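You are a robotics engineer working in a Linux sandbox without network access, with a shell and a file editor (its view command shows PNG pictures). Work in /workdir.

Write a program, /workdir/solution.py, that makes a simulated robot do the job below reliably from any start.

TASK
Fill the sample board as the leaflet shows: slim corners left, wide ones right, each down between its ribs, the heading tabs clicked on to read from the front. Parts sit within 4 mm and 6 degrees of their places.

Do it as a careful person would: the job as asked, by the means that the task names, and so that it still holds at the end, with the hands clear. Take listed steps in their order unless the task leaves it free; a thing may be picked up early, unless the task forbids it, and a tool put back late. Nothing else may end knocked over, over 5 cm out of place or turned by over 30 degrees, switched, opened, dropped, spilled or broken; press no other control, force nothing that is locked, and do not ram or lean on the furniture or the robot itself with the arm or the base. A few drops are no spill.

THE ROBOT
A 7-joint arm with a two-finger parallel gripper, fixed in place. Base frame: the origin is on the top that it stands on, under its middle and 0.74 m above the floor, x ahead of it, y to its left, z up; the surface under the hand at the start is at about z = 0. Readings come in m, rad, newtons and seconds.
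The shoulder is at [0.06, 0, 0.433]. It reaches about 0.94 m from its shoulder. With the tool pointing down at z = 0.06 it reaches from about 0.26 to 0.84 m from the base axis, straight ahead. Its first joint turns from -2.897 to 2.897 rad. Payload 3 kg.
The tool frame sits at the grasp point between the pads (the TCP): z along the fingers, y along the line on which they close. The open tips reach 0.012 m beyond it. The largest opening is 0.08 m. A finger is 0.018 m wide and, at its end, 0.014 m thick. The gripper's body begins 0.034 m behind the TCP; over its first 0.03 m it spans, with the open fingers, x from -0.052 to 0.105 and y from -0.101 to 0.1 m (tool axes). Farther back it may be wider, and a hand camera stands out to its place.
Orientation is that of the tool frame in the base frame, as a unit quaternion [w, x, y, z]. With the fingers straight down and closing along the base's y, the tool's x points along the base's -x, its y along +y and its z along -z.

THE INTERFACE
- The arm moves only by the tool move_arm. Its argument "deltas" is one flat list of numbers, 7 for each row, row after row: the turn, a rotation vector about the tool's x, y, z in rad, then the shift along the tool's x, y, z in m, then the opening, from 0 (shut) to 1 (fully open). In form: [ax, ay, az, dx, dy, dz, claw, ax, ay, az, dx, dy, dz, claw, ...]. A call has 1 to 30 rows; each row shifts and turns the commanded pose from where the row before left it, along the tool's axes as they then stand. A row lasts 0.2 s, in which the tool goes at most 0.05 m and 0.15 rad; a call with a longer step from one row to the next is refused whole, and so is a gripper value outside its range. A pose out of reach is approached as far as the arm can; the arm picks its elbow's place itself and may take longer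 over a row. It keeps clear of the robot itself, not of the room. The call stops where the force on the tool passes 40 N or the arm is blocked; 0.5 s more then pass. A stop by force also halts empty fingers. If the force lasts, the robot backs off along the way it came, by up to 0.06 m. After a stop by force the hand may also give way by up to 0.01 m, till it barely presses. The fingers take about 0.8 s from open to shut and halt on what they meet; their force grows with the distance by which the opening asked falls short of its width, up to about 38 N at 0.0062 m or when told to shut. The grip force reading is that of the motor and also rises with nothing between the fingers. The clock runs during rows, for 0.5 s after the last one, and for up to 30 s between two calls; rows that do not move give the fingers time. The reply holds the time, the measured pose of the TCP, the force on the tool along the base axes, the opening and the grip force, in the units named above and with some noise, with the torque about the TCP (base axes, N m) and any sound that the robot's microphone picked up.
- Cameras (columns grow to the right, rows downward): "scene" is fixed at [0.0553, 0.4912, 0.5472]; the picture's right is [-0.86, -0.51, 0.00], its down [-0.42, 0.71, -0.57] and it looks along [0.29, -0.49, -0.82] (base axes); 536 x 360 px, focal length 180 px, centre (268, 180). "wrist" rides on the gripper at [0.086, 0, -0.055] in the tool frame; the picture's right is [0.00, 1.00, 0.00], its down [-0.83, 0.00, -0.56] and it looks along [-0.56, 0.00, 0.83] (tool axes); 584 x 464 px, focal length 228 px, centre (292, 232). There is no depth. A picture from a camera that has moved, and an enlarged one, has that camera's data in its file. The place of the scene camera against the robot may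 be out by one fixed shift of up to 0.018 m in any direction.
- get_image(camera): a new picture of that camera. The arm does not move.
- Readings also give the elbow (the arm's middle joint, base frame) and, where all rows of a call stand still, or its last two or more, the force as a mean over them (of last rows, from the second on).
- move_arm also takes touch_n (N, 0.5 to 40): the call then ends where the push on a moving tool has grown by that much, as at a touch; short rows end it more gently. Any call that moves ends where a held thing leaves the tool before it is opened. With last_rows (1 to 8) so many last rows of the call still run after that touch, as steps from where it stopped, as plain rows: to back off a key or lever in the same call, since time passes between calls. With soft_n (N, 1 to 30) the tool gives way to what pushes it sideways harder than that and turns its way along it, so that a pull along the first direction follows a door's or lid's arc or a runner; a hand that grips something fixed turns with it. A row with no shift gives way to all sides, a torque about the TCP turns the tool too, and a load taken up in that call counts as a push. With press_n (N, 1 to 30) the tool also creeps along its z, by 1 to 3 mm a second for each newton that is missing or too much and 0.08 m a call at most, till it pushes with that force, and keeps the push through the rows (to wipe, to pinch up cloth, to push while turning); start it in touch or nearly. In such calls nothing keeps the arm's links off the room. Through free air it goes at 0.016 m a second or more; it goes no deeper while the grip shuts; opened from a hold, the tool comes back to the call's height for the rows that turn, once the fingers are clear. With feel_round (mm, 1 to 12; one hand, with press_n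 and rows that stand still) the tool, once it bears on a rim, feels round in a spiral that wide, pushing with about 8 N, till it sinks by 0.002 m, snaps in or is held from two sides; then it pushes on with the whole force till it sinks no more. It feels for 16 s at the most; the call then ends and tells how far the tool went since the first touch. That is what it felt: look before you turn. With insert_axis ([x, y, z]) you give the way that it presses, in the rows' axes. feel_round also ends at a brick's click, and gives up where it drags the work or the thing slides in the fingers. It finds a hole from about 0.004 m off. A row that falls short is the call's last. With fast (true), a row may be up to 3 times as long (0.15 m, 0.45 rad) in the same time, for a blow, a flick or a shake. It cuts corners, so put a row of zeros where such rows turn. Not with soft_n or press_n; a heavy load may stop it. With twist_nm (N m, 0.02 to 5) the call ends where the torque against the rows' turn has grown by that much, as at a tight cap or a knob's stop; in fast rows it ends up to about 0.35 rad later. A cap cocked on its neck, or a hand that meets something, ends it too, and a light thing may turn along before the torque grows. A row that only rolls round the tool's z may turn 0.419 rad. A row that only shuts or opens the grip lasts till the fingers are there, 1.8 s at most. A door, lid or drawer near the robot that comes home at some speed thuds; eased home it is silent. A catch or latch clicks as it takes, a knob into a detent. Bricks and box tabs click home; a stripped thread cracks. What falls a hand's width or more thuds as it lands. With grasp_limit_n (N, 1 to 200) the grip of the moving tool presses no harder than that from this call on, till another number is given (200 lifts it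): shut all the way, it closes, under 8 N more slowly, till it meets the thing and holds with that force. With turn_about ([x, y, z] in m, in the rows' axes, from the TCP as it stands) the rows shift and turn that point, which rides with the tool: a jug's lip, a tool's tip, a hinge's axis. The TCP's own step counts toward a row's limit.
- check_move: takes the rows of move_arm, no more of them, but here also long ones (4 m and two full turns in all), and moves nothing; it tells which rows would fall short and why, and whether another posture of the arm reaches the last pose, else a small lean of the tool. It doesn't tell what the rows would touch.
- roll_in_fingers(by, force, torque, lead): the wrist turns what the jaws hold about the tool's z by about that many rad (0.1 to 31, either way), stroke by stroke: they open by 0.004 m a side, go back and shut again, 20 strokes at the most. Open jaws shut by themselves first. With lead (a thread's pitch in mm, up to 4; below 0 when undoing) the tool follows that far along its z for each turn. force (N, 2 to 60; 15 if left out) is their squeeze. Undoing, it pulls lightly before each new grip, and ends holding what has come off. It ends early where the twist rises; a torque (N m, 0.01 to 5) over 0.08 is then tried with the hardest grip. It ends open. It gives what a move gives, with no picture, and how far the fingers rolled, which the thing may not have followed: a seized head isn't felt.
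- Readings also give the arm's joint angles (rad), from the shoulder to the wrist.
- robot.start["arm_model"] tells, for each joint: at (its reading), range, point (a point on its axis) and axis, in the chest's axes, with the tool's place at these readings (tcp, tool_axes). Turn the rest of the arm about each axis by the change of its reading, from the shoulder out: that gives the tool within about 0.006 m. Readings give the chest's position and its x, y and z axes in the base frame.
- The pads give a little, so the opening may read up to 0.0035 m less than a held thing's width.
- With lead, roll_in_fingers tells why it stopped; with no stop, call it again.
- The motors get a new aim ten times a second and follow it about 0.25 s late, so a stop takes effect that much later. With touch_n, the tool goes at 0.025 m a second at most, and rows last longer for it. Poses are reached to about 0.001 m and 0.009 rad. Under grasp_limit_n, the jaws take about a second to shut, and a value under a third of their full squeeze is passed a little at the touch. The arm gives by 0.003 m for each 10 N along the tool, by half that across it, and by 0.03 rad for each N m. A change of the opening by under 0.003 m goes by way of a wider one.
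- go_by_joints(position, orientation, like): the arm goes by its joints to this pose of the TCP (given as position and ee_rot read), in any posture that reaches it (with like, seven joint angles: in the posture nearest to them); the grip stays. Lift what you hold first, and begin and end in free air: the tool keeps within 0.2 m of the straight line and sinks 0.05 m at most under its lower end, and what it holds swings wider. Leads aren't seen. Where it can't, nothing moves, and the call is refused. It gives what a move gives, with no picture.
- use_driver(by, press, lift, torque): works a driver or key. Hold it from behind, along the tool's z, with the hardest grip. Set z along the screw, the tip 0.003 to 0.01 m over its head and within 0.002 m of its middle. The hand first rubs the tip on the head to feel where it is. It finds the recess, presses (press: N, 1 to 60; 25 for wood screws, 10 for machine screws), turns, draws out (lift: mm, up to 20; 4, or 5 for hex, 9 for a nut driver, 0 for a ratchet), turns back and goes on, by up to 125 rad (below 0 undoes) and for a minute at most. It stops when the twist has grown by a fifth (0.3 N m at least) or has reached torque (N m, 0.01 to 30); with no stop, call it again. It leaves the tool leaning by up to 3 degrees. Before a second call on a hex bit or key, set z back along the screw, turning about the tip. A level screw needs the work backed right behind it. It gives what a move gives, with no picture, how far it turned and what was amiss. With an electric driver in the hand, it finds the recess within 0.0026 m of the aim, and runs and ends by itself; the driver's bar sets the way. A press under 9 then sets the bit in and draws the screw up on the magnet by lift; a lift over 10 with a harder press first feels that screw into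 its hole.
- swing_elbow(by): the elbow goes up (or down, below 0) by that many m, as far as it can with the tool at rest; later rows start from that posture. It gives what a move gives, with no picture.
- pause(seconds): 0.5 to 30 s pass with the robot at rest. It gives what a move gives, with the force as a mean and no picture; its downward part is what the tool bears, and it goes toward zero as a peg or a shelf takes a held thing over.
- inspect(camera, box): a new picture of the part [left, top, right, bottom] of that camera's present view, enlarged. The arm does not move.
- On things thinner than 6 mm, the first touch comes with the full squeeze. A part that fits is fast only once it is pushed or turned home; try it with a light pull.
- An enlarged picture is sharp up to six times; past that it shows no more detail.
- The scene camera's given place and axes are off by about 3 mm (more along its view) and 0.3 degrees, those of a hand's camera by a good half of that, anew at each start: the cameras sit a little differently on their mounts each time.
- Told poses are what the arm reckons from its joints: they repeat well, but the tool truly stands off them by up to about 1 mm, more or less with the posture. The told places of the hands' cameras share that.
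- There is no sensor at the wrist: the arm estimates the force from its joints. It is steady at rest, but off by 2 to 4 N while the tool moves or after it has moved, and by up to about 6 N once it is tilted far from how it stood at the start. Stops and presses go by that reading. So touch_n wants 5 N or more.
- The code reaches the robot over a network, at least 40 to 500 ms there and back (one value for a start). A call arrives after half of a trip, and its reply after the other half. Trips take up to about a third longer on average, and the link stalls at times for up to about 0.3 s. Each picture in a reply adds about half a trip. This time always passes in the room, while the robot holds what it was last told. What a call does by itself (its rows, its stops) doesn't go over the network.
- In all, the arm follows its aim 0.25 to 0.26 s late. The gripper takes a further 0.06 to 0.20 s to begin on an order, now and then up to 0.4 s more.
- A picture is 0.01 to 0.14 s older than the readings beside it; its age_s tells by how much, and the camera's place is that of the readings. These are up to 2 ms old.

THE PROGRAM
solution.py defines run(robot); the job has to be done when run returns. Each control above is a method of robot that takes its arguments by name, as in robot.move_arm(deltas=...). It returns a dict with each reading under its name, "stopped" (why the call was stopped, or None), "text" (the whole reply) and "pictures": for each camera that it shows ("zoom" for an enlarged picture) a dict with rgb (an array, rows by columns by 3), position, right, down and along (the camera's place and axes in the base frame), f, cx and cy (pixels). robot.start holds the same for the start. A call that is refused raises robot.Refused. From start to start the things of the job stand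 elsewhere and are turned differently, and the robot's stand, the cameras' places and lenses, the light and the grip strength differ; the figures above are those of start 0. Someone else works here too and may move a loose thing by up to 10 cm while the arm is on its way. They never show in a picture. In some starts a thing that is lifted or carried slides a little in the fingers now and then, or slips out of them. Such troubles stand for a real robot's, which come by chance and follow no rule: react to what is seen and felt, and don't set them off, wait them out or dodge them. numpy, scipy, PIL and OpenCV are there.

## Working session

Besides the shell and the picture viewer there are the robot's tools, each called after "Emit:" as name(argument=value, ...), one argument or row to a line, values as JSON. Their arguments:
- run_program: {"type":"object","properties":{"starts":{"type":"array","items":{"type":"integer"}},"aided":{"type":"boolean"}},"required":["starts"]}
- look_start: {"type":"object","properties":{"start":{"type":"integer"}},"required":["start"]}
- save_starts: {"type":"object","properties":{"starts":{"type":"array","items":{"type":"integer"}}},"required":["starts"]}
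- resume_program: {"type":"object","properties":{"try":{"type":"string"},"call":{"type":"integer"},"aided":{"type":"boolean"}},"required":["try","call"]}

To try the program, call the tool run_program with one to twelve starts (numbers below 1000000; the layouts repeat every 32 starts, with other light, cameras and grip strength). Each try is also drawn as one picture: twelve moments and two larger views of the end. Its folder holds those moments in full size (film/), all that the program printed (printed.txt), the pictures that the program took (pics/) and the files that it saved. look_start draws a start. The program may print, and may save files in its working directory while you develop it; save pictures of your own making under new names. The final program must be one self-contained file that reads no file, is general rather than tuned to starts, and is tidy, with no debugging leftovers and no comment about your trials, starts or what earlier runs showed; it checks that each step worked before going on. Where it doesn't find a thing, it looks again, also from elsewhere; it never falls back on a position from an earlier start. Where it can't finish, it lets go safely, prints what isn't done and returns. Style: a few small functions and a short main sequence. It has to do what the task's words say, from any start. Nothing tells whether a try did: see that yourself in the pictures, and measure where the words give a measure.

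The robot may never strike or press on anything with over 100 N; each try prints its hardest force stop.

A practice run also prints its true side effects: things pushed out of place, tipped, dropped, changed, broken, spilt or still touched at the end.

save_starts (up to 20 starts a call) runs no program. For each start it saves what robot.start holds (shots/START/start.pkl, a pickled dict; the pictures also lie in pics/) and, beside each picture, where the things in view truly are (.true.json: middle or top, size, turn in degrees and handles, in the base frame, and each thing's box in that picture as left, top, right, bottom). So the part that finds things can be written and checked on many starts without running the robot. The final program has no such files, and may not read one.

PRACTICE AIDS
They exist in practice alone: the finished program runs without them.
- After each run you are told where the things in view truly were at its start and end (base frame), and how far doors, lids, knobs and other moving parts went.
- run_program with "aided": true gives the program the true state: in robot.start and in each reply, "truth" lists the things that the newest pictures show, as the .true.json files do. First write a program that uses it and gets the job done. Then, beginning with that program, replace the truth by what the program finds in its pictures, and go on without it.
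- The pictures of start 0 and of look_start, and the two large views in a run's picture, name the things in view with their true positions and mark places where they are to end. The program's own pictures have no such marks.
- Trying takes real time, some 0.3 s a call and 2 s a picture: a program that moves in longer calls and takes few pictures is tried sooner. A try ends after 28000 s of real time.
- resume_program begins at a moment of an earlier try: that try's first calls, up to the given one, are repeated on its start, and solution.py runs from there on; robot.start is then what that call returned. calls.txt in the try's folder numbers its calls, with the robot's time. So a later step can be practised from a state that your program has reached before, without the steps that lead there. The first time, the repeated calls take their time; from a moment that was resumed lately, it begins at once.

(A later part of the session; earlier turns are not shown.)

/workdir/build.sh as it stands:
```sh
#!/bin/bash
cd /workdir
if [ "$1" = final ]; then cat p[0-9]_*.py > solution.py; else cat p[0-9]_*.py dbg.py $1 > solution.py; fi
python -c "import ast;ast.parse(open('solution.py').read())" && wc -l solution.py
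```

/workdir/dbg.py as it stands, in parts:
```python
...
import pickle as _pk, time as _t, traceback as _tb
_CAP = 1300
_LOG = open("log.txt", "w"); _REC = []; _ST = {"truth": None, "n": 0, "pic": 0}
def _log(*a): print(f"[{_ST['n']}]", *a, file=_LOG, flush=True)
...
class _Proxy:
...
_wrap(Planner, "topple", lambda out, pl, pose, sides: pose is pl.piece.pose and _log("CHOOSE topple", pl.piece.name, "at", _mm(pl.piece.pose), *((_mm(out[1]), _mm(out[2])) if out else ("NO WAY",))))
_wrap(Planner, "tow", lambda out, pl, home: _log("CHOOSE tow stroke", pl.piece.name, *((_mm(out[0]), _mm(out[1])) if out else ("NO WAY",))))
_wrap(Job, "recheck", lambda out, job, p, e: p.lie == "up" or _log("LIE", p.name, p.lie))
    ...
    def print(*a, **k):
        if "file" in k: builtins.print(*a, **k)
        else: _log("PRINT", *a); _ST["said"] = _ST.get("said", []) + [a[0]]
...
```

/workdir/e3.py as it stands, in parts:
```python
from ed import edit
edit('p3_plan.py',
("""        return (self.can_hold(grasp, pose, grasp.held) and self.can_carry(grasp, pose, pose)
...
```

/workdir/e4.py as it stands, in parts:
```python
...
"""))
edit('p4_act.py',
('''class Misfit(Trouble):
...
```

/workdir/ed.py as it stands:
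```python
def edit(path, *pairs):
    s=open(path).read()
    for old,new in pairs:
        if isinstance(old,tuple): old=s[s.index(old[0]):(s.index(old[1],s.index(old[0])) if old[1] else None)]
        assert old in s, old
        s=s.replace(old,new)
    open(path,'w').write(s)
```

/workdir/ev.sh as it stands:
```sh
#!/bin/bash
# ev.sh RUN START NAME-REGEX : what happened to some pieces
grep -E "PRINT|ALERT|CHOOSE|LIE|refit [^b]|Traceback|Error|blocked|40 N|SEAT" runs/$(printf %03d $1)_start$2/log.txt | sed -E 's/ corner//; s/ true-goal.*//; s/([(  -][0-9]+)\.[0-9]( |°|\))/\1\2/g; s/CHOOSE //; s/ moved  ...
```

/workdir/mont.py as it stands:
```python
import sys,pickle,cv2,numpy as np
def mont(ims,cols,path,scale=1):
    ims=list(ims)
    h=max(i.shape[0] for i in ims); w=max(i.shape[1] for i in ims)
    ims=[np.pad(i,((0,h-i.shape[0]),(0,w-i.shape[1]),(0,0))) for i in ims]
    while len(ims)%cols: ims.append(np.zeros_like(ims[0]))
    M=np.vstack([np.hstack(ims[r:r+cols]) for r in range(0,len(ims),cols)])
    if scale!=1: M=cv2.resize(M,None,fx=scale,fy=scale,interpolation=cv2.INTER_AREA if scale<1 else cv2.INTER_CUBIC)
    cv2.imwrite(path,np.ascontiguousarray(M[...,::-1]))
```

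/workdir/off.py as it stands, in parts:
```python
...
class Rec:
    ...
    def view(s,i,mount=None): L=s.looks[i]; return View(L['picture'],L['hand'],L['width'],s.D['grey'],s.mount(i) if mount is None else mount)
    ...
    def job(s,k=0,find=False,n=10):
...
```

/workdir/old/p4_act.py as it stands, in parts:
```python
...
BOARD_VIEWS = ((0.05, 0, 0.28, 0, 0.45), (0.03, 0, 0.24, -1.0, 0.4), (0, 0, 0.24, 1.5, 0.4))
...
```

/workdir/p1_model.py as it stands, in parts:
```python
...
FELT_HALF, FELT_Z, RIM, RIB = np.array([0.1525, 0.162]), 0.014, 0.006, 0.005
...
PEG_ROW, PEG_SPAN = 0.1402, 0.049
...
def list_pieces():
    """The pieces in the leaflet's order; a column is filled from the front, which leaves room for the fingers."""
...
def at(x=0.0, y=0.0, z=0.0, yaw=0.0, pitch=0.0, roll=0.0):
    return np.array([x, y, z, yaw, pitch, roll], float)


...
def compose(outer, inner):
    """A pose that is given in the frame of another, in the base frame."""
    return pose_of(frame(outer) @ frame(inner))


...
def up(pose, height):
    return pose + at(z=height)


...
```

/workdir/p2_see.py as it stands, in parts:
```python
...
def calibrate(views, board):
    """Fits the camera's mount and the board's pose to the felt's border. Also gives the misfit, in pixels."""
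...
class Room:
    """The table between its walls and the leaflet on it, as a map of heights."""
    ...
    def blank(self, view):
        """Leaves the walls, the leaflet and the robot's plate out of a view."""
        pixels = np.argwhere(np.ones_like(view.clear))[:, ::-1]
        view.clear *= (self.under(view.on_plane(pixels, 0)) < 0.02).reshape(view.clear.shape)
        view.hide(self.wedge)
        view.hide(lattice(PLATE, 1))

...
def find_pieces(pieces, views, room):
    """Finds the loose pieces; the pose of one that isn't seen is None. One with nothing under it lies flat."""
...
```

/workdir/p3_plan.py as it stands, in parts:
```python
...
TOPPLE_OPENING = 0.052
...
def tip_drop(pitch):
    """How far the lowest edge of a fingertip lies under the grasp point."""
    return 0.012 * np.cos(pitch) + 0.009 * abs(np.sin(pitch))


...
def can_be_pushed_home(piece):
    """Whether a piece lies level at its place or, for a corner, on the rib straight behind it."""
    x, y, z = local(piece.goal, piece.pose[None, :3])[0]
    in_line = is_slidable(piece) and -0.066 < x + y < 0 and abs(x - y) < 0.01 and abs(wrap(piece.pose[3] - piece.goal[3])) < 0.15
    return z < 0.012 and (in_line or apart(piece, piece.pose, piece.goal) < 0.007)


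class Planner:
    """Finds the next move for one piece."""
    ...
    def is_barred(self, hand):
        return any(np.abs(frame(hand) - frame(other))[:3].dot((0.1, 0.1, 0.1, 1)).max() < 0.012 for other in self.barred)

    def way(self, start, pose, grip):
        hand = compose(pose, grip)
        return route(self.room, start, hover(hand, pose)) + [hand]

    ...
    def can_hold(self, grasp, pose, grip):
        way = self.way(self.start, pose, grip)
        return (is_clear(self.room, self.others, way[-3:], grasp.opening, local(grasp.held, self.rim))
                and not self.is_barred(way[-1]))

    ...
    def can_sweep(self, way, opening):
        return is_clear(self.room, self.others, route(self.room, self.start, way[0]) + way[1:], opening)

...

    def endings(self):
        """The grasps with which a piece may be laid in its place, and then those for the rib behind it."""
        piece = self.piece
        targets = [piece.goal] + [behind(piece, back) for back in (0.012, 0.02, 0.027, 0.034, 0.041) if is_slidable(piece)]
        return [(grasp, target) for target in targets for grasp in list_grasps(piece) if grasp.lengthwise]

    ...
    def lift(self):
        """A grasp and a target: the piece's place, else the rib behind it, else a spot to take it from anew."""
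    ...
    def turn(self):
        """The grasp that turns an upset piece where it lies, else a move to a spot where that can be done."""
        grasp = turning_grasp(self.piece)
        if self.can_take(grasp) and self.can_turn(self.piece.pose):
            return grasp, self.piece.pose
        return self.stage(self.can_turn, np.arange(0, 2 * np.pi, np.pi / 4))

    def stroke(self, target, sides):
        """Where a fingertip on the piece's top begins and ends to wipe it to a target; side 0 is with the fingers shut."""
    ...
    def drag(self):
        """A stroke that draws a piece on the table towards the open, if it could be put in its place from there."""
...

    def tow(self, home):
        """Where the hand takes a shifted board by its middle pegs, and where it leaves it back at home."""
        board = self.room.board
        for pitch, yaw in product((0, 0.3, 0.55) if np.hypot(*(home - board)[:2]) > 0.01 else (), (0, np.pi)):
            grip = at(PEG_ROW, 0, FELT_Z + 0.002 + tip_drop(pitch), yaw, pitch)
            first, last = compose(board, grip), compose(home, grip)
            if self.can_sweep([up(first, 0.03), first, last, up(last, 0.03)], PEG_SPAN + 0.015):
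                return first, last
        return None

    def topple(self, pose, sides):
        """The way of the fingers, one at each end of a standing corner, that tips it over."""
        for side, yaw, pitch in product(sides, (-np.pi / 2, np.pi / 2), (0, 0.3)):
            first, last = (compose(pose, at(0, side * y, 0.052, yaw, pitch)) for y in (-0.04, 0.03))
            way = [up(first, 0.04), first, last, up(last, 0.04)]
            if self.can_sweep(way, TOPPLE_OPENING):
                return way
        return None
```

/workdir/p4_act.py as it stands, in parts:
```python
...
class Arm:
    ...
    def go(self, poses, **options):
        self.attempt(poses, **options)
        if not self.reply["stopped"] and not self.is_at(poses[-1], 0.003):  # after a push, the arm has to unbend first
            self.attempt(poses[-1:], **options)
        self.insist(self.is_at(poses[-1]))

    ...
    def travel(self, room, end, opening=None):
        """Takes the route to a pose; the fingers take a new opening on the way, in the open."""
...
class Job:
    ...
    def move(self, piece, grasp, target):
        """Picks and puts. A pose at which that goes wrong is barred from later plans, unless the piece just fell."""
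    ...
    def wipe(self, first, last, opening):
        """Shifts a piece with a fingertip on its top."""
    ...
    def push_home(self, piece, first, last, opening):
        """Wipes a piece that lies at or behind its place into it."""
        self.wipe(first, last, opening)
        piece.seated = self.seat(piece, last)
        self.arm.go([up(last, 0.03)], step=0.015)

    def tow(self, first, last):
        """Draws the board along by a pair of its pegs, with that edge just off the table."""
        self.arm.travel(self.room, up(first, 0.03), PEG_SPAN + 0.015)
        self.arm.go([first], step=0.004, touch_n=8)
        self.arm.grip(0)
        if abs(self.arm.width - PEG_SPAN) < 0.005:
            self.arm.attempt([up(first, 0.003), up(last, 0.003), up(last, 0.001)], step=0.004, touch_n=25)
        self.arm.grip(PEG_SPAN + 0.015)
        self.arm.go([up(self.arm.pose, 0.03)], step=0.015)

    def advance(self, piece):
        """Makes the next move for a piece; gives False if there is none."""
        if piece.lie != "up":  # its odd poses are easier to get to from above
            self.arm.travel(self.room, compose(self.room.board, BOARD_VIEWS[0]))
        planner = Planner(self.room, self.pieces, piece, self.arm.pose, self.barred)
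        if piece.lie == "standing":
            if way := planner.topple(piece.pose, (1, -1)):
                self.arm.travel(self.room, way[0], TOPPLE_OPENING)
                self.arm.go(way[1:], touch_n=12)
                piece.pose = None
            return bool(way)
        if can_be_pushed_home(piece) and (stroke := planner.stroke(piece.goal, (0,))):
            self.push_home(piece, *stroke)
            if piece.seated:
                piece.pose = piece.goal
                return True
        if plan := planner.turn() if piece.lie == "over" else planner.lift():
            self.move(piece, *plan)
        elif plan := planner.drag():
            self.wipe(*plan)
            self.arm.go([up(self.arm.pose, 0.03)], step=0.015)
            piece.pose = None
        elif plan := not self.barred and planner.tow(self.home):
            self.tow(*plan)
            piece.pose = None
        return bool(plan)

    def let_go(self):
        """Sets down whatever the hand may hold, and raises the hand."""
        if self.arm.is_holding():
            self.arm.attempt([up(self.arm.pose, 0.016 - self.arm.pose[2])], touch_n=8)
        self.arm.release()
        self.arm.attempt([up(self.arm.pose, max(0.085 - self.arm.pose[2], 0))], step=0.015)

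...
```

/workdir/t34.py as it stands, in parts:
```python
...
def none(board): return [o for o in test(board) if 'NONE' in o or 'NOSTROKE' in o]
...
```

```bash
cd /workdir && python - <<'E'
from ed import edit
edit('p3_plan.py',
(("    def tow(self, home):","    def topple(self"),
'''    def tow(self, home):
        """Where to take the board by its middle pegs and where to leave it, if it was moved and that hinders the job."""
        board = self.room.board
        gap = np.hypot(*(home - board)[:2])
        if gap < 0.012 or any(self.can_hold(grasp, self.piece.goal, grasp.laid) for grasp, _ in self.endings(())):
            return None
        for pitch, yaw in product((0, 0.3, 0.55), (0, np.pi)):
            grip = at(PEG_ROW, 0, FELT_Z + 0.002 + tip_drop(pitch), yaw, pitch)
            first, last = compose(board, grip), compose(home + 0.006 / gap * at(*(home - board)[:2]), grip)
            if self.can_sweep([up(first, 0.03), first, last, up(last, 0.03)], PEG_SPAN + 0.015) and not self.is_barred(first):
                return first, last
        return None

'''),
("    def endings(self):","    def endings(self, backs=(0.012, 0.02, 0.027, 0.034, 0.041)):"),
("for back in (0.012, 0.02, 0.027, 0.034, 0.041) if is_slidable","for back in backs if is_slidable"))
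edit('p4_act.py',
(("    def advance(self, piece):","    def let_go(self):"),
'''    def advance(self, piece):
        """Makes the next move for a piece; gives False if there is none."""
        if piece.lie != "up":  # its odd poses are easier to get to from above
            self.arm.travel(self.room, compose(self.room.board, BOARD_VIEWS[0]))
        planner = Planner(self.room, self.pieces, piece, self.arm.pose, self.barred)
        if plan := planner.tow(self.home):
            self.tow(*plan)
            piece.pose = None
            return True
        if piece.lie == "standing":
            if way := planner.topple(piece.pose, (1, -1)):
                self.arm.travel(self.room, way[0], TOPPLE_OPENING)
                self.arm.go(way[1:], touch_n=12)
                piece.pose = None
            return bool(way)
        if can_be_pushed_home(piece) and (stroke := planner.stroke(piece.goal, (0,))):
            self.push_home(piece, *stroke)
            if piece.seated:
                piece.pose = piece.goal
                return True
        if plan := planner.turn() if piece.lie == "over" else planner.lift():
            self.move(piece, *plan)
        elif plan := planner.drag():
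            self.wipe(*plan)
            self.arm.go([up(self.arm.pose, 0.03)], step=0.015)
            piece.pose = None
        return bool(plan)

'''),
("        self.arm.travel(self.room, up(first, 0.03), PEG_SPAN + 0.015)\n","        self.barred.append(first)\n        self.arm.travel(self.room, up(first, 0.03), PEG_SPAN + 0.015)\n"))
edit('dbg.py',('lambda out, pl, home: _log("CHOOSE tow','lambda out, pl, home: out and _log("CHOOSE tow'))
E
cat > t36.py <<'E'
from off import *
for run,s in [(21,29),(21,10),(21,5),(21,23),(21,26),(19,13),(19,19),(19,20),(19,21),(21,22)]:
    R=Rec(run,s); o=[]
    for k in (0,len(R.surveys)-1):
        r=R.job(k).room; o.append(np.round(np.array([r.foot,*r.sides])*1e3))
    print(run,s,*o,flush=True)
E
python t36.py; grep -E "move_arm|SEAT|stroke" runs/021_start23/log.txt | grep -A22 "CHOOSE stroke wide red" | sed -E "s/ +/ /g" | cut -c1-165 | head -60
```

```text
21 29 [552. -76. 342.] [550. -76. 342.]
21 10 [505.  72. 492.] [503.  73. 494.]
21 5 [ 553. -273.  148.] [ 551. -273.  146.]
21 23 [553.  24. 443.] [553.  24. 443.]
21 26 [552.  24. 445.] [552.  22. 444.]
19 13 [556.   1. 421.] [557.   5. 425.]
19 19 [555.  51. 471.] [555.  51. 470.]
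19 20 [551. -79. 343.] [554. -76. 346.]
19 21 [552. 103. 525.] [555. 100. 521.]
21 22 [550.  74. 495.] [451. 160. 615.]
[298] CHOOSE stroke wide red corner at (240.8 129.6 19.0 136.5°) (221.6 129.1 50.1 1.5° 17° 0°) (194.2 128.9 45.1 2.1° 17° 0°) 0.0
[301] move_arm 1 [309.9, 245.0, 65.7] w0.0 F [-2.0, 1.0, -0.0] q4 2.41 side 2 t452 
[306] move_arm 1 [222.2, 128.6, 60.2] w0.0 F [-0.0, 0.0, 1.0] q4 2.86 side -27 t460 
[307] move_arm 10 {'touch_n': 6} [222.4, 128.9, 50.3] w0.0 F [0.0, -0.0, 0.0] q4 2.83 side -40 t462 stopped in row 7: the force on the tool changed by as much as was
[308] move_arm 4 {'press_n': 8} [222.4, 128.9, 50.3] w0.0 F [-0.0, 0.0, 8.0] q4 2.83 side -41 t463 
[309] move_arm 16 {'press_n': 8} [213.6, 129.9, 50.1] w0.0 F [-1.0, -0.0, 2.0] q4 2.84 side -60 t466 stopped in row 7: the force on the tool passed its limit at 40 N
[310] move_arm 4 {'press_n': 8} [213.7, 129.8, 49.9] w0.0 F [-1.0, 0.0, 7.0] q4 2.84 side -61 t467 
[311] move_arm 12 {'press_n': 8} [205.8, 129.8, 49.9] w0.0 F [0.0, -0.0, 2.0] q4 2.84 side -86 t469 stopped in row 7: the force on the tool passed its limit at 40 N 
[312] move_arm 4 {'press_n': 8} [205.8, 129.8, 49.9] w0.0 F [-0.0, -0.0, 6.0] q4 2.84 side -88 t471 
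[313] move_arm 8 {'press_n': 8} [195.2, 128.4, 49.4] w0.0 F [1.0, 1.0, 20.0] q4 2.87 side -121 t473 
[314] move_arm 4 {'touch_n': 8} [194.9, 128.4, 49.4] w0.0 F [-0.0, 0.0, 2.0] q4 2.86 side -121 t474 stopped in row 1: the force on the tool changed by as much as was
[315] move_arm 4 {'press_n': 10} [195.0, 128.3, 49.3] w0.0 F [-1.0, 1.0, 12.0] q4 2.87 side -123 t475 
[316] move_arm 4 {'press_n': 10} [195.3, 128.4, 49.3] w0.0 F [-3.0, 0.0, 10.0] q4 2.86 side -118 t477 
[317] move_arm 4 {'press_n': 10} [195.2, 128.8, 49.3] w0.0 F [0.0, -3.0, 9.0] q4 2.86 side -120 t478 
[318] move_arm 4 {'press_n': 10} [194.7, 129.1, 49.1] w0.0 F [3.0, -2.0, 9.0] q4 2.87 side -124 t480 
[319] move_arm 4 {'press_n': 10} [194.2, 128.3, 49.4] w0.0 F [3.0, 2.0, 8.0] q4 2.87 side -127 t482 
[320] move_arm 4 {'press_n': 10} [194.2, 127.9, 49.4] w0.0 F [1.0, 4.0, 12.0] q4 2.87 side -127 t483 
[321] move_arm 4 {'press_n': 10} [194.5, 127.2, 49.2] w0.0 F [-1.0, 2.0, 9.0] q4 2.87 side -123 t485 
[322] move_arm 4 {'press_n': 10} [196.4, 127.3, 49.2] w0.0 F [-3.0, -1.0, 10.0] q4 2.86 side -115 t486 
[323] move_arm 4 {'press_n': 10} [196.7, 127.7, 49.2] w0.0 F [-1.0, -3.0, 9.0] q4 2.86 side -114 t488 
[324] move_arm 4 {'press_n': 10} [196.5, 130.0, 49.3] w0.0 F [2.0, -3.0, 8.0] q4 2.86 side -116 t490 
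[325] move_arm 4 {'press_n': 10} [195.8, 130.8, 49.2] w0.0 F [4.0, -3.0, 11.0] q4 2.86 side -121 t491 
[326] move_arm 4 {'press_n': 10} [194.9, 130.8, 49.0] w0.0 F [5.0, 0.0, 12.0] q4 2.87 side -125 t493 
--
[358] CHOOSE stroke wide red corner at (232.1 124.6 19.0 135.9°) (216.5 124.3 50.9 0.9° 32° 0°) (197.8 129.0 45.9 2.1° 32° 0°) 0.0
[361] move_arm 1 [311.0, 243.7, 65.4] w0.0 F [-0.0, 1.0, 0.0] q4 2.41 side 2 t546 
[366] move_arm 1 [216.6, 124.2, 60.1] w0.0 F [-0.0, 0.0, -1.0] q4 2.85 side -57 t552 
[367] move_arm 9 {'touch_n': 6} [216.8, 124.8, 51.2] w0.0 F [-1.0, 1.0, 0.0] q4 2.83 side -61 t554 stopped in row 7: the force on the tool changed by as much as was 
[368] move_arm 4 {'press_n': 8} [216.8, 124.8, 51.1] w0.0 F [-2.0, 0.0, 8.0] q4 2.83 side -61 t556 
[369] move_arm 12 {'press_n': 8} [197.7, 128.6, 48.7] w0.0 F [-1.0, -0.0, -0.0] q4 2.86 side -78 t559 
[370] move_arm 3 {'touch_n': 8} [198.4, 129.1, 46.1] w0.0 F [-1.0, -0.0, 1.0] q4 2.85 side -79 t561 stopped in row 3: the force on the tool changed by as much as was
[370] SEAT wide red corner True (0.6 0.1 0.2 -0.3°) False
[371] move_arm 2 [197.8, 128.7, 75.8] w0.0 F [-1.0, 0.0, -0.0] q4 2.92 side -64 t562 
[375] move_arm 1 [315.8, 239.2, 76.1] w78.7 F [-2.0, -1.0, -0.0] q4 2.48 side -46 t568 
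[383] move_arm 2 {'touch_n': 8} [528.6, 658.8, 19.8] w78.7 F [-0.0, -0.0, -0.0] q4 0.76 side -1 t579 
[384] move_arm 1 [528.9, 658.8, 20.1] w65.4 F [0.0, 0.0, -0.0] q4 0.76 side -1 t580 
[385] move_arm 3 [529.7, 660.3, 61.9] w65.4 F [-0.0, -0.0, 0.0] q4 0.92 side -2 t582 
[391] move_arm 1 {'touch_n': 8} [191.9, 488.7, 30.6] w65.4 F [-0.0, 0.0, 1.0] q4 2.32 side 54 t591 
[392] move_arm 1 {'touch_n': 8} [192.7, 488.9, 20.1] w65.4 F [-0.0, -1.0, 1.0] q4 2.30 side 58 t592 
[393] move_arm 1 [192.6, 488.8, 20.2] w74.1 F [-0.0, -1.0, 0.0] q4 2.30 side 58 t593 
[394] move_arm 3 [192.2, 488.2, 62.8] w74.1 F [0.0, -1.0, 0.0] q4 2.37 side 57 t595 
[396] move_arm 1 [192.3, 488.3, 62.5] w79.0 F [0.0, -1.0, 0.0] q4 2.37 side 57 t596 
[400] move_arm 2 {'touch_n': 8} [199.8, 495.0, 20.0] w79.0 F [-2.0, -1.0, 0.0] q4 2.00 side -22 t602 
[401] move_arm 1 [199.9, 495.3, 19.7] w65.4 F [-1.0, -0.0, -0.0] q4 1.99 side -22 t604 
[402] move_arm 3 [200.1, 495.2, 61.6] w65.4 F [-1.0, -0.0, -0.0] q4 2.05 side -21 t606 
[408] move_arm 1 {'touch_n': 8} [238.5, 151.9, 44.8] w65.4 F [-0.0, -0.0, 0.0] q4 2.87 side 15 t613 
[409] move_arm 8 {'touch_n': 8} [238.1, 151.6, 34.1] w65.4 F [-1.0, 0.0, 0.0] q4 2.85 side 15 t615 
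```

```bash
cd /workdir && ./ev.sh 21 22 150 | grep -E "wide red|ALERT|40 N" | head -32; echo; ./ev.sh 21 29 150 | grep -E "medium red|ALERT|40 N" | head -20
```

```text
[461] wide red up at (541 535.3 0 136.1°) grasp (11 33.0 18 -180°) w 0.066 to (150 500.0 0 129.6°)
[467] refit wide red pic 77 score 0.97 err (1 0.5 0 0.4°)
[479] refit wide red pic 78 score 0.97 err (1 -0 0.0 -0°)
[479] wide red up at (151 500.2 0 129.9°) grasp (33 7.1 21 -90° 40° 0°) w 0.066 to goal
[485] refit wide red pic 79 score 0.98 err (0 0.2 0 -0°)
[498] PRINT Trying again: the wide red has slid in the fingers.
[545] wide red up at (150 500.3 0 130.1°) grasp (33 7.9 20 -90° 32° -0°) w 0.066 to (201 183.4 19 129.6°)
[554] refit wide red pic 91 score 0.97 err (1 -0 0.0 -0°)
[567] refit wide red pic 93 score 0.26 err (0 0.4 1 -0° -9° 0°)
[567] PRINT Trying again: the wide red is not where it was.
[615] stroke wide red at (198 182.8 18 129.2°) (182 184.4 50 -5° 32° 0°) (173 185.9 45 -5° 32° 0°) 0.0
[629] SEAT wide red True (0 0.3 0 -0°) False

[274] medium red up at (400 -115 0.0 131°) grasp (33 0.1 21 -90° 40° 0°) w 0.066 to (224 143.4 19 136.2°)
[281] refit medium red pic 40 score 0.98 err (-0 -0 0.0 0°)
[296] refit medium red pic 42 score 0.98 err (0 -0 -0 0.2°)
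[296] stroke medium red at (224 143.4 19 136.2°) (209 143.1 50 1.2° 32° 0°) (167 142.3 45 1.2° 32° 0°) 0.0
[345] SEAT medium red False (5 -2 4.5 -0°) False
[346] medium red up at (224 143.4 19 136.2°) grasp (33 0.1 21 -90° 40° 0°) w 0.066 to (125 350.0 0 136.2°)
[355] refit medium red pic 43 score 0.11 err (17 7.2 -0 -10°)
[355] PRINT Trying again: the medium red is not where it was.
[407] stroke medium red at (194 140.8 19 136.9°) (179 140.3 50 1.9° 32° 0°) (167 142.0 45 1.3° 32° 0°) 0.0
[422] SEAT medium red True (0 -0 0.2 -0°) False
[559] PRINT Trying again: stopped in row 1: the force on the tool passed its limit at 40 N (the readings are from after the stop).
```

```bash
cd /workdir && cat t7.py; (timeout 550 python t7.py 21 22 10 > /tmp/a.txt 2>&1 &  timeout 550 python t7.py 17 2 7 > /tmp/b.txt 2>&1; wait; cat /tmp/a.txt /tmp/b.txt | cut -c1-220)
```

```text
from off import *
def dry(run,s):
    job=Rec(run,s).job(); print('START',s,mm(job.room.board),[p.name for p in job.pieces if p.pose is None or p.pose[2]!=0],flush=True)
    for p in job.pieces:
        if p.pose is None: continue
        for k in range(5):
            t0=time.time(); P=Planner(job.room,job.pieces,p,job.arm.pose,[])
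            if can_be_pushed_home(p):
                plan=P.stroke(p.goal,(0,)); print('      slide',plan and mm(plan[0])); break
            plan=P.lift()
            if plan:
                g,T=plan
                if T is not p.goal and (V or T[2]>0): print('   ',p.name,mm(p.pose),'grasp',mm(g.pose),'->',mm(T) if T[2]==0 else 'behind %.0f'%(np.linalg.norm((T-p.goal)[:2])*1e3),'%.1fs'%(time.time()-t0))
                p.pose=T
                if T is p.goal: break
            else:
                plan=P.drag(); print('    DRAG',p.name,mm(p.pose),plan and (mm(plan[0]),mm(plan[1]),plan[2]),'%.1fs'%(time.time()-t0))
                if not plan: break
                p.pose=p.pose+plan[1]-plan[0]; p.pose[2]=0; p.pose[4:]=0
        else: print('    LOOP',p.name)
        p.pose=p.goal
V=0
for s in sys.argv[2:]: dry(int(sys.argv[1]),int(s))
START 22 (288 284 0 -5° 0° 0°) []
    wide red corner (150 500 0 130° 0° 0°) grasp (33 8 21 -90° 32° 0°) -> behind 12 0.4s
      slide (185 185 51 -5° 32° 0°)
    wide brown corner (586 662 0 107° 0° 0°) grasp (0 33 21 -180° 40° 0°) -> behind 20 0.5s
      slide (240 180 50 -5° 17° 0°)
    DRAG medium tab (662 586 0 -13° 0° 0°) ('(613 602 27 -103° 17° 0°)', '(533 602 27 -103° 17° 0°)', 0.08) 2.3s
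START 10 (272 279 0 4° 0° 0°) []
    wide red corner (125 500 0 139° 0° 0°) grasp (33 1 21 -90° 32° 0°) -> behind 34 0.6s
      slide (210 165 51 4° 32° 0°)
    DRAG medium tab (616 557 0 -107° 0° 0°) ('(572 584 25 58° 0° 0°)', '(492 584 25 58° 0° 0°)', 0.08) 1.3s
START 2 (364 285 0 -3° 0° 0°) []
    DRAG medium tab (674 564 0 -92° 0° 0°) ('(629 611 28 -114° 26° 0°)', '(549 611 28 -114° 26° 0°)', 0.08) 1.8s
START 7 (344 332 0 -1° 0° 0°) []
    DRAG medium black corner (215 89 0 128° 0° 0°) ('(199 91 32 -7° 32° 0°)', '(279 101 32 -7° 32° 0°)', 0.0) 1.8s
    wide red corner (541 586 0 136° 0° 0°) grasp (9 33 20 -180° 17° 0°) -> behind 12 0.5s
      slide (246 226 50 -1° 17° 0°)
    DRAG medium tab (611 630 0 -67° 0° 0°) ('(561 614 27 -67° 17° 0°)', '(481 614 27 -67° 17° 0°)', 0.08) 4.7s
```

```bash
cd /workdir && sed -i 's/_CAP = 1300/_CAP = 1800/' dbg.py && ./build.sh
```

```text
1268 solution.py
```

Emit:
run_program(
  starts=[22,29,15,16,25,1,2,3],
  aided=true,
)

```text
start 22: the program ran to its end; ended at 1292 s after 774 calls; force stops 1, the hardest at 40 N; side effects: none; picture: runs/028_start22/film.png
truly, at the start (base frame, m): sample board middle [0.287, 0.283, 0.011], turned -95.0 degrees; slim black corner sample middle [0.302, 0.034, 0.009], turned -89.0 degrees; slim white corner sample middle [0.363, 0.533, 0.009], turned -75.0 degrees; slim gold corner sample middle [0.352, -0.081, 0.009], turned -81.0 degrees; slim brown corner sample middle [0.215, 0.668, 0.009], turned -106.0 degrees; slim red corner sample middle [0.442, 0.533, 0.009], turned -87.0 degrees; medium black corner sample middle [0.249, -0.086, 0.009], turned -114.0 degrees; medium white corner sample middle [0.233, 0.534, 0.009], turned -95.0 degrees;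 medium gold corner sample middle [0.461, 0.679, 0.009], turned -91.0 degrees; medium brown corner sample middle [0.441, 0.034, 0.009], turned -89.0 degrees; medium red corner sample middle [0.371, 0.037, 0.009], turned -94.0 degrees; wide black corner sample middle [0.461, -0.099, 0.009], turned -101.0 degrees; wide white corner sample middle [0.369, 0.658, 0.009], turned -92.0 degrees; wide gold corner sample middle [0.509, 0.033, 0.009], turned -87.0 degrees; wide brown corner sample middle [0.558, 0.677, 0.009], turned -117.0 degrees; wide red corner sample middle [0.509, 0.534, 0.009], turned -89.0 degrees
truly, at the end (base frame, m): sample board middle [0.287, 0.283, 0.011], turned -95.0 degrees; slim black corner sample middle [0.384, 0.382, 0.023], turned -95.0 degrees; slim white corner sample middle [0.333, 0.387, 0.023], turned -95.0 degrees; slim gold corner sample middle [0.282, 0.391, 0.023], turned -95.0 degrees; slim brown corner sample middle [0.232, 0.397, 0.023], turned -95.0 degrees; slim red corner sample middle [0.181, 0.401, 0.023], turned -95.0 degrees; medium black corner sample middle [0.371, 0.275, 0.023], turned -96.0 degrees; medium white corner sample middle [0.321, 0.28, 0.023], turned -95.0 degrees; medium gold corner sample middle [0.271, 0.285, 0.023], turned -96.0 degrees; medium brown corner sample middle [0.219, 0.289, 0.023], turned -96.0 degrees; medium red corner sample middle [0.169, 0.294, 0.023], turned -96.0 degrees; wide black corner sample middle [0.359, 0.167, 0.023], turned -96.0 degrees; wide white corner sample middle [0.308, 0.172, 0.023], turned -96.0 degrees; wide gold corner sample middle [0.258, 0.177, 0.023], turned -95.0 degrees; wide brown corner sample middle [0.207, 0.182, 0.023], turned -96.0 degrees; wide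 red corner sample middle [0.156, 0.187, 0.023], turned -96.0 degrees
3 prints; last: The board is filled.

start 29: the program ran to its end; ended at 999 s after 744 calls; force stops 0; side effects: none; picture: runs/028_start29/film.png
truly, at the start (base frame, m): sample board middle [0.329, 0.125, 0.011], turned -89.0 degrees; slim black corner sample middle [0.299, -0.13, 0.009], turned -90.0 degrees; slim white corner sample middle [0.373, 0.386, 0.009], turned -92.0 degrees; slim gold corner sample middle [0.327, -0.266, 0.009], turned -108.0 degrees; slim brown corner sample middle [0.179, 0.468, 0.009], turned -62.0 degrees; slim red corner sample middle [0.443, 0.383, 0.009], turned -87.0 degrees; medium black corner sample middle [0.189, -0.161, 0.009], turned -63.0 degrees; medium white corner sample middle [0.297, 0.394, 0.009], turned -92.0 degrees; medium gold corner sample middle [0.441, 0.507, 0.009], turned -90.0 degrees; medium brown corner sample middle [0.441, -0.116, 0.009], turned -89.0 degrees; medium red corner sample middle [0.371, -0.113, 0.009], turned -94.0 degrees; wide black corner sample middle [0.458, -0.283, 0.009], turned -85.0 degrees; wide white corner sample middle [0.369, 0.508, 0.009], turned -92.0 degrees; wide gold corner sample middle [0.509, -0.117, 0.009], turned -87.0 degrees; wide brown corner sample middle [0.518, 0.539, 0.009], turned -92.0 degrees; wide red corner sample middle [0.523, 0.404, 0.009], turned -94.0 degrees
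truly, at the end (base frame, m): sample board middle [0.329, 0.124, 0.011], turned -89.0 degrees; slim black corner sample middle [0.414, 0.234, 0.023], turned -89.0 degrees; slim white corner sample middle [0.363, 0.233, 0.023], turned -89.0 degrees; slim gold corner sample middle [0.312, 0.233, 0.023], turned -89.0 degrees; slim brown corner sample middle [0.261, 0.231, 0.023], turned -89.0 degrees; slim red corner sample middle [0.21, 0.231, 0.023], turned -89.0 degrees; medium black corner sample middle [0.415, 0.126, 0.023], turned -89.0 degrees; medium white corner sample middle [0.363, 0.124, 0.023], turned -89.0 degrees; medium gold corner sample middle [0.312, 0.125, 0.023], turned -89.0 degrees; medium brown corner sample middle [0.262, 0.124, 0.023], turned -89.0 degrees; medium red corner sample middle [0.21, 0.122, 0.023], turned -90.0 degrees; wide black corner sample middle [0.414, 0.018, 0.023], turned -90.0 degrees; wide white corner sample middle [0.364, 0.017, 0.023], turned -89.0 degrees; wide gold corner sample middle [0.313, 0.016, 0.023], turned -89.0 degrees; wide brown corner sample middle [0.261, 0.015, 0.023], turned -89.0 degrees; wide red corner sample middle [0.21, 0.014, 0.023], turned -89.0 degrees
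2 prints; last: The board is filled.

start 15: the simulator could not run this start; take another

start 16: the simulator could not run this start; take another

start 25: the program did not end by itself; ended at 544 s after 365 calls; force stops 1, the hardest at 40 N; side effects: none; picture: runs/028_start25/film.png
truly, at the start (base frame, m): sample board middle [0.356, 0.133, 0.011], turned -93.0 degrees; slim black corner sample middle [0.297, -0.158, 0.009], turned -89.0 degrees; slim white corner sample middle [0.371, 0.39, 0.009], turned -90.0 degrees; slim gold corner sample middle [0.306, -0.277, 0.009], turned -103.0 degrees; slim brown corner sample middle [0.265, 0.509, 0.009], turned -77.0 degrees; slim red corner sample middle [0.442, 0.383, 0.009], turned -87.0 degrees; medium black corner sample middle [0.192, -0.199, 0.009], turned -85.0 degrees; medium white corner sample middle [0.278, 0.388, 0.009], turned -104.0 degrees; medium gold corner sample middle [0.441, 0.507, 0.009], turned -90.0 degrees; medium brown corner sample middle [0.441, -0.116, 0.009], turned -89.0 degrees; medium red corner sample middle [0.371, -0.113, 0.009], turned -94.0 degrees; wide black corner sample middle [0.449, -0.253, 0.009], turned -84.0 degrees; wide white corner sample middle [0.369, 0.508, 0.009], turned -92.0 degrees; wide gold corner sample middle [0.509, -0.117, 0.009], turned -87.0 degrees; wide brown corner sample middle [0.52, 0.519, 0.009], turned -93.0 degrees; wide red corner sample middle [0.509, 0.384, 0.009], turned -89.0 degrees
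truly, at the end (base frame, m): sample board middle [0.356, 0.133, 0.011], turned -93.0 degrees; slim black corner sample middle [0.448, 0.236, 0.023], turned -93.0 degrees; slim white corner sample middle [0.398, 0.239, 0.023], turned -93.0 degrees; slim gold corner sample middle [0.347, 0.242, 0.023], turned -93.0 degrees; slim brown corner sample middle [0.297, 0.245, 0.023], turned -92.0 degrees; slim red corner sample middle [0.245, 0.247, 0.023], turned -94.0 degrees; medium black corner sample middle [0.441, 0.129, 0.023], turned -93.0 degrees; medium white corner sample middle [0.39, 0.131, 0.023], turned -93.0 degrees; medium gold corner sample middle [0.34, 0.135, 0.023], turned -94.0 degrees; medium brown corner sample middle [0.288, 0.138, 0.023], turned -93.0 degrees; medium red corner sample middle [0.239, 0.14, 0.023], turned -93.0 degrees; wide black corner sample middle [0.449, -0.253, 0.009], turned -84.0 degrees; wide white corner sample middle [0.369, 0.508, 0.009], turned -92.0 degrees; wide gold corner sample middle [0.428, -0.107, 0.009], turned -95.0 degrees; wide brown corner sample middle [0.28, 0.03, 0.023], turned -93.0 degrees; wide red corner sample middle [0.229, 0.033, 0.023], turned -93.0 degrees

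start 1: the program ran to its end; ended at 974 s after 708 calls; force stops 1, the hardest at 40 N; side effects: none; picture: runs/028_start1/film.png
truly, at the start (base frame, m): sample board middle [0.293, 0.234, 0.011], turned -89.0 degrees; slim black corner sample middle [0.291, -0.035, 0.009], turned -81.0 degrees; slim white corner sample middle [0.351, 0.476, 0.009], turned -94.0 degrees; slim gold corner sample middle [0.365, -0.161, 0.009], turned -92.0 degrees; slim brown corner sample middle [0.282, 0.614, 0.009], turned -104.0 degrees; slim red corner sample middle [0.443, 0.483, 0.009], turned -87.0 degrees; medium black corner sample middle [0.18, -0.091, 0.009], turned -110.0 degrees; medium white corner sample middle [0.212, 0.494, 0.009], turned -100.0 degrees; medium gold corner sample middle [0.452, 0.606, 0.009], turned -92.0 degrees; medium brown corner sample middle [0.441, -0.016, 0.009], turned -89.0 degrees; medium red corner sample middle [0.371, -0.013, 0.009], turned -94.0 degrees; wide black corner sample middle [0.443, -0.14, 0.009], turned -92.0 degrees; wide white corner sample middle [0.369, 0.608, 0.009], turned -92.0 degrees; wide gold corner sample middle [0.521, -0.02, 0.009], turned -99.0 degrees; wide brown corner sample middle [0.537, 0.644, 0.009], turned -86.0 degrees; wide red corner sample middle [0.509, 0.484, 0.009], turned -89.0 degrees
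truly, at the end (base frame, m): sample board middle [0.293, 0.234, 0.011], turned -89.0 degrees; slim black corner sample middle [0.378, 0.344, 0.023], turned -88.0 degrees; slim white corner sample middle [0.326, 0.343, 0.023], turned -89.0 degrees; slim gold corner sample middle [0.276, 0.343, 0.023], turned -89.0 degrees; slim brown corner sample middle [0.225, 0.342, 0.023], turned -88.0 degrees; slim red corner sample middle [0.174, 0.341, 0.023], turned -88.0 degrees; medium black corner sample middle [0.378, 0.236, 0.023], turned -88.0 degrees; medium white corner sample middle [0.326, 0.235, 0.023], turned -89.0 degrees; medium gold corner sample middle [0.276, 0.234, 0.023], turned -89.0 degrees; medium brown corner sample middle [0.225, 0.234, 0.023], turned -89.0 degrees; medium red corner sample middle [0.175, 0.232, 0.023], turned -89.0 degrees; wide black corner sample middle [0.377, 0.128, 0.023], turned -89.0 degrees; wide white corner sample middle [0.327, 0.127, 0.023], turned -88.0 degrees; wide gold corner sample middle [0.276, 0.127, 0.023], turned -88.0 degrees; wide brown corner sample middle [0.225, 0.126, 0.023], turned -89.0 degrees; wide red corner sample middle [0.174, 0.125, 0.023], turned -89.0 degrees
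2 prints; last: The board is filled.

start 2: the simulator could not run this start; take another

start 3: the program ran to its end; ended at 904 s after 666 calls; force stops 1, the hardest at 40 N; side effects: none; picture: runs/028_start3/film.png
truly, at the start (base frame, m): sample board middle [0.347, -0.163, 0.011], turned -139.0 degrees; slim black corner sample middle [0.094, -0.264, 0.009], turned -117.0 degrees; slim white corner sample middle [0.533, 0.012, 0.009], turned -128.0 degrees; slim gold corner sample middle [0.092, -0.416, 0.009], turned -144.0 degrees; slim brown corner sample middle [0.585, 0.185, 0.009], turned -140.0 degrees; slim red corner sample middle [0.584, -0.042, 0.009], turned -132.0 degrees; medium black corner sample middle [0.018, -0.362, 0.009], turned -150.0 degrees; medium white corner sample middle [0.461, 0.078, 0.009], turned -160.0 degrees; medium gold corner sample middle [0.672, 0.043, 0.009], turned -132.0 degrees; medium brown corner sample middle [0.23, -0.393, 0.009], turned -134.0 degrees; medium red corner sample middle [0.182, -0.342, 0.009], turned -139.0 degrees; wide black corner sample middle [0.152, -0.479, 0.009], turned -138.0 degrees; wide white corner sample middle [0.62, 0.098, 0.009], turned -137.0 degrees; wide gold corner sample middle [0.277, -0.442, 0.009], turned -132.0 degrees; wide brown corner sample middle [0.723, -0.023, 0.009], turned -137.0 degrees; wide red corner sample middle [0.632, -0.088, 0.009], turned -134.0 degrees
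truly, at the end (base frame, m): sample board middle [0.347, -0.163, 0.011], turned -139.0 degrees; slim black corner sample middle [0.485, -0.158, 0.023], turned -139.0 degrees; slim white corner sample middle [0.452, -0.12, 0.023], turned -139.0 degrees; slim gold corner sample middle [0.419, -0.081, 0.023], turned -139.0 degrees; slim brown corner sample middle [0.387, -0.042, 0.023], turned -139.0 degrees; slim red corner sample middle [0.353, -0.003, 0.023], turned -139.0 degrees; medium black corner sample middle [0.402, -0.227, 0.023], turned -139.0 degrees; medium white corner sample middle [0.369, -0.189, 0.023], turned -139.0 degrees; medium gold corner sample middle [0.336, -0.15, 0.023], turned -140.0 degrees; medium brown corner sample middle [0.303, -0.111, 0.023], turned -139.0 degrees; medium red corner sample middle [0.27, -0.073, 0.023], turned -139.0 degrees; wide black corner sample middle [0.319, -0.296, 0.023], turned -139.0 degrees; wide white corner sample middle [0.286, -0.258, 0.023], turned -139.0 degrees; wide gold corner sample middle [0.253, -0.219, 0.023], turned -140.0 degrees; wide brown corner sample middle [0.219, -0.181, 0.023], turned -139.0 degrees; wide red corner sample middle [0.187, -0.141, 0.023], turned -139.0 degrees
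3 prints; last: The board is filled.
```

```bash
cd /workdir; ls -la runs/028_start25 runs/028_start15 runs/028_start2 2>&1 | head -40; tail -5 runs/028_start25/printed.txt; tail -3 runs/028_start25/calls.txt; tail -4 runs/028_start25/log.txt | cut -c1-200; free -m; df -h /workdir /tmp | cat; du -sh runs; cat /sys/fs/cgroup/memory.max /sys/fs/cgroup/memory.peak /sys/fs/cgroup/memory.events 2>/dev/null
```

```text
runs/028_start15:
total 152
drwxr-xr-x  4 agent agent  4096 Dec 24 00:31 .
drwxr-xr-x 73 agent agent  4096 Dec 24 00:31 ..
drwxr-xr-x  2 agent agent 20480 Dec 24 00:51 .link
-rw-r--r--  1 agent agent 43023 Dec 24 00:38 log.txt
drwxr-xr-x  2 agent agent  4096 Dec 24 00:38 pics
-rw-r--r--  1 agent agent     0 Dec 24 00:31 printed.txt
-rw-r--r--  1 agent agent 65959 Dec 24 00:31 solution.py

runs/028_start2:
total 140
drwxr-xr-x  4 agent agent  4096 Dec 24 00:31 .
drwxr-xr-x 73 agent agent  4096 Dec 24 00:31 ..
drwxr-xr-x  2 agent agent 20480 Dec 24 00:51 .link
-rw-r--r--  1 agent agent 32849 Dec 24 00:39 log.txt
drwxr-xr-x  2 agent agent  4096 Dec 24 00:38 pics
-rw-r--r--  1 agent agent     0 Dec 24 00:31 printed.txt
-rw-r--r--  1 agent agent 65959 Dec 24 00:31 solution.py

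runs/028_start25:
total 1740
drwxr-xr-x  4 agent agent    4096 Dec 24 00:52 .
drwxr-xr-x 73 agent agent    4096 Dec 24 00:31 ..
-rw-r--r--  1 agent agent    8316 Jan  1  1970 calls.txt
drwxr-xr-x  2 agent agent    4096 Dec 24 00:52 film
-rw-r--r--  1 agent agent 1637972 Jan  1  1970 film.png
-rw-r--r--  1 agent agent   38169 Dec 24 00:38 log.txt
drwxr-xr-x  2 agent agent    4096 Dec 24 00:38 pics
-rw-r--r--  1 agent agent       0 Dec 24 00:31 printed.txt
-rw-r--r--  1 agent agent   65959 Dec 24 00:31 solution.py
363 541.6 s go_by_joints
364 543.8 s go_by_joints
365 544.1 s get_image
[362] POSTURE [-0.53 -0.01  0.18  2.47 -0.09  0.92 -0.24] [-0.23 -0.01 -0.13  2.48 -0.1   0.92 -0.23]
[362]   go_by_joints 0  [451.3, -155.8, 279.5] w79.2 F [0.0, 1.0, -0.0] q4 2.48 side 2 t539  
[363]   go_by_joints 0  [371.1, -162.0, 260.1] w79.2 F [1.0, 2.0, -0.0] q4 2.55 side 10 t542  
[364]   go_by_joints 0  [342.1, -146.6, 260.0] w79.2 F [1.0, 1.0, 1.0] q4 2.65 side 1 t544  
               total        used        free      shared  buff/cache   available
Mem:            3984         305        3586          13         324        3679
Swap:              0           0           0
Filesystem      Size  Used Avail Use% Mounted on
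/dev/vda        252G  7.3G   74G   9% /
/dev/vda        252G  7.3G   74G   9% /
5.9G	runs
```

```bash
cd /workdir && (dmesg 2>&1 | grep -iE "oom|killed" | tail -5); cat > t37.py <<'E'
import resource,tracemalloc
from off import *
def rss(n): print(n, 'peak MB', tracemalloc.get_traced_memory()[1]>>20,'now',tracemalloc.get_traced_memory()[0]>>20, 'maxrss', resource.getrusage(0).ru_maxrss>>10, '%.1fs'%(time.process_time()-T[0])); tracemalloc.reset_peak(); T[0]=time.process_time()
T=[0]
R=Rec(28,1); tracemalloc.start(); rss('rec')
S=R.surveys[0]; V=[R.view(i,S['mount']) for i in range(S['pic']-9,S['pic']+1)]; rss('views')
calibrate(V[:6],S['board']); rss('cal')
room=Room(V,S['board']); rss('room')
for v in V: room.blank(v)
rss('blank')
P=list_pieces()
for p in P: p.goal=compose(S['board'],p.slot)
find_pieces(P,V,room); rss('find')
for p in P: Planner(room,P,p,at(.4,0,.1,0,.3),[]).lift()
rss('plan')
E
python t37.py
```

```text
rec peak MB 0 now 0 maxrss 172 0.5s
views peak MB 106 now 82 maxrss 302 2.3s
cal peak MB 87 now 82 maxrss 302 0.8s
room peak MB 413 now 95 maxrss 638 0.8s
blank peak MB 117 now 95 maxrss 638 0.2s
find peak MB 165 now 95 maxrss 638 27.5s
plan peak MB 406 now 403 maxrss 638 19.9s
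```

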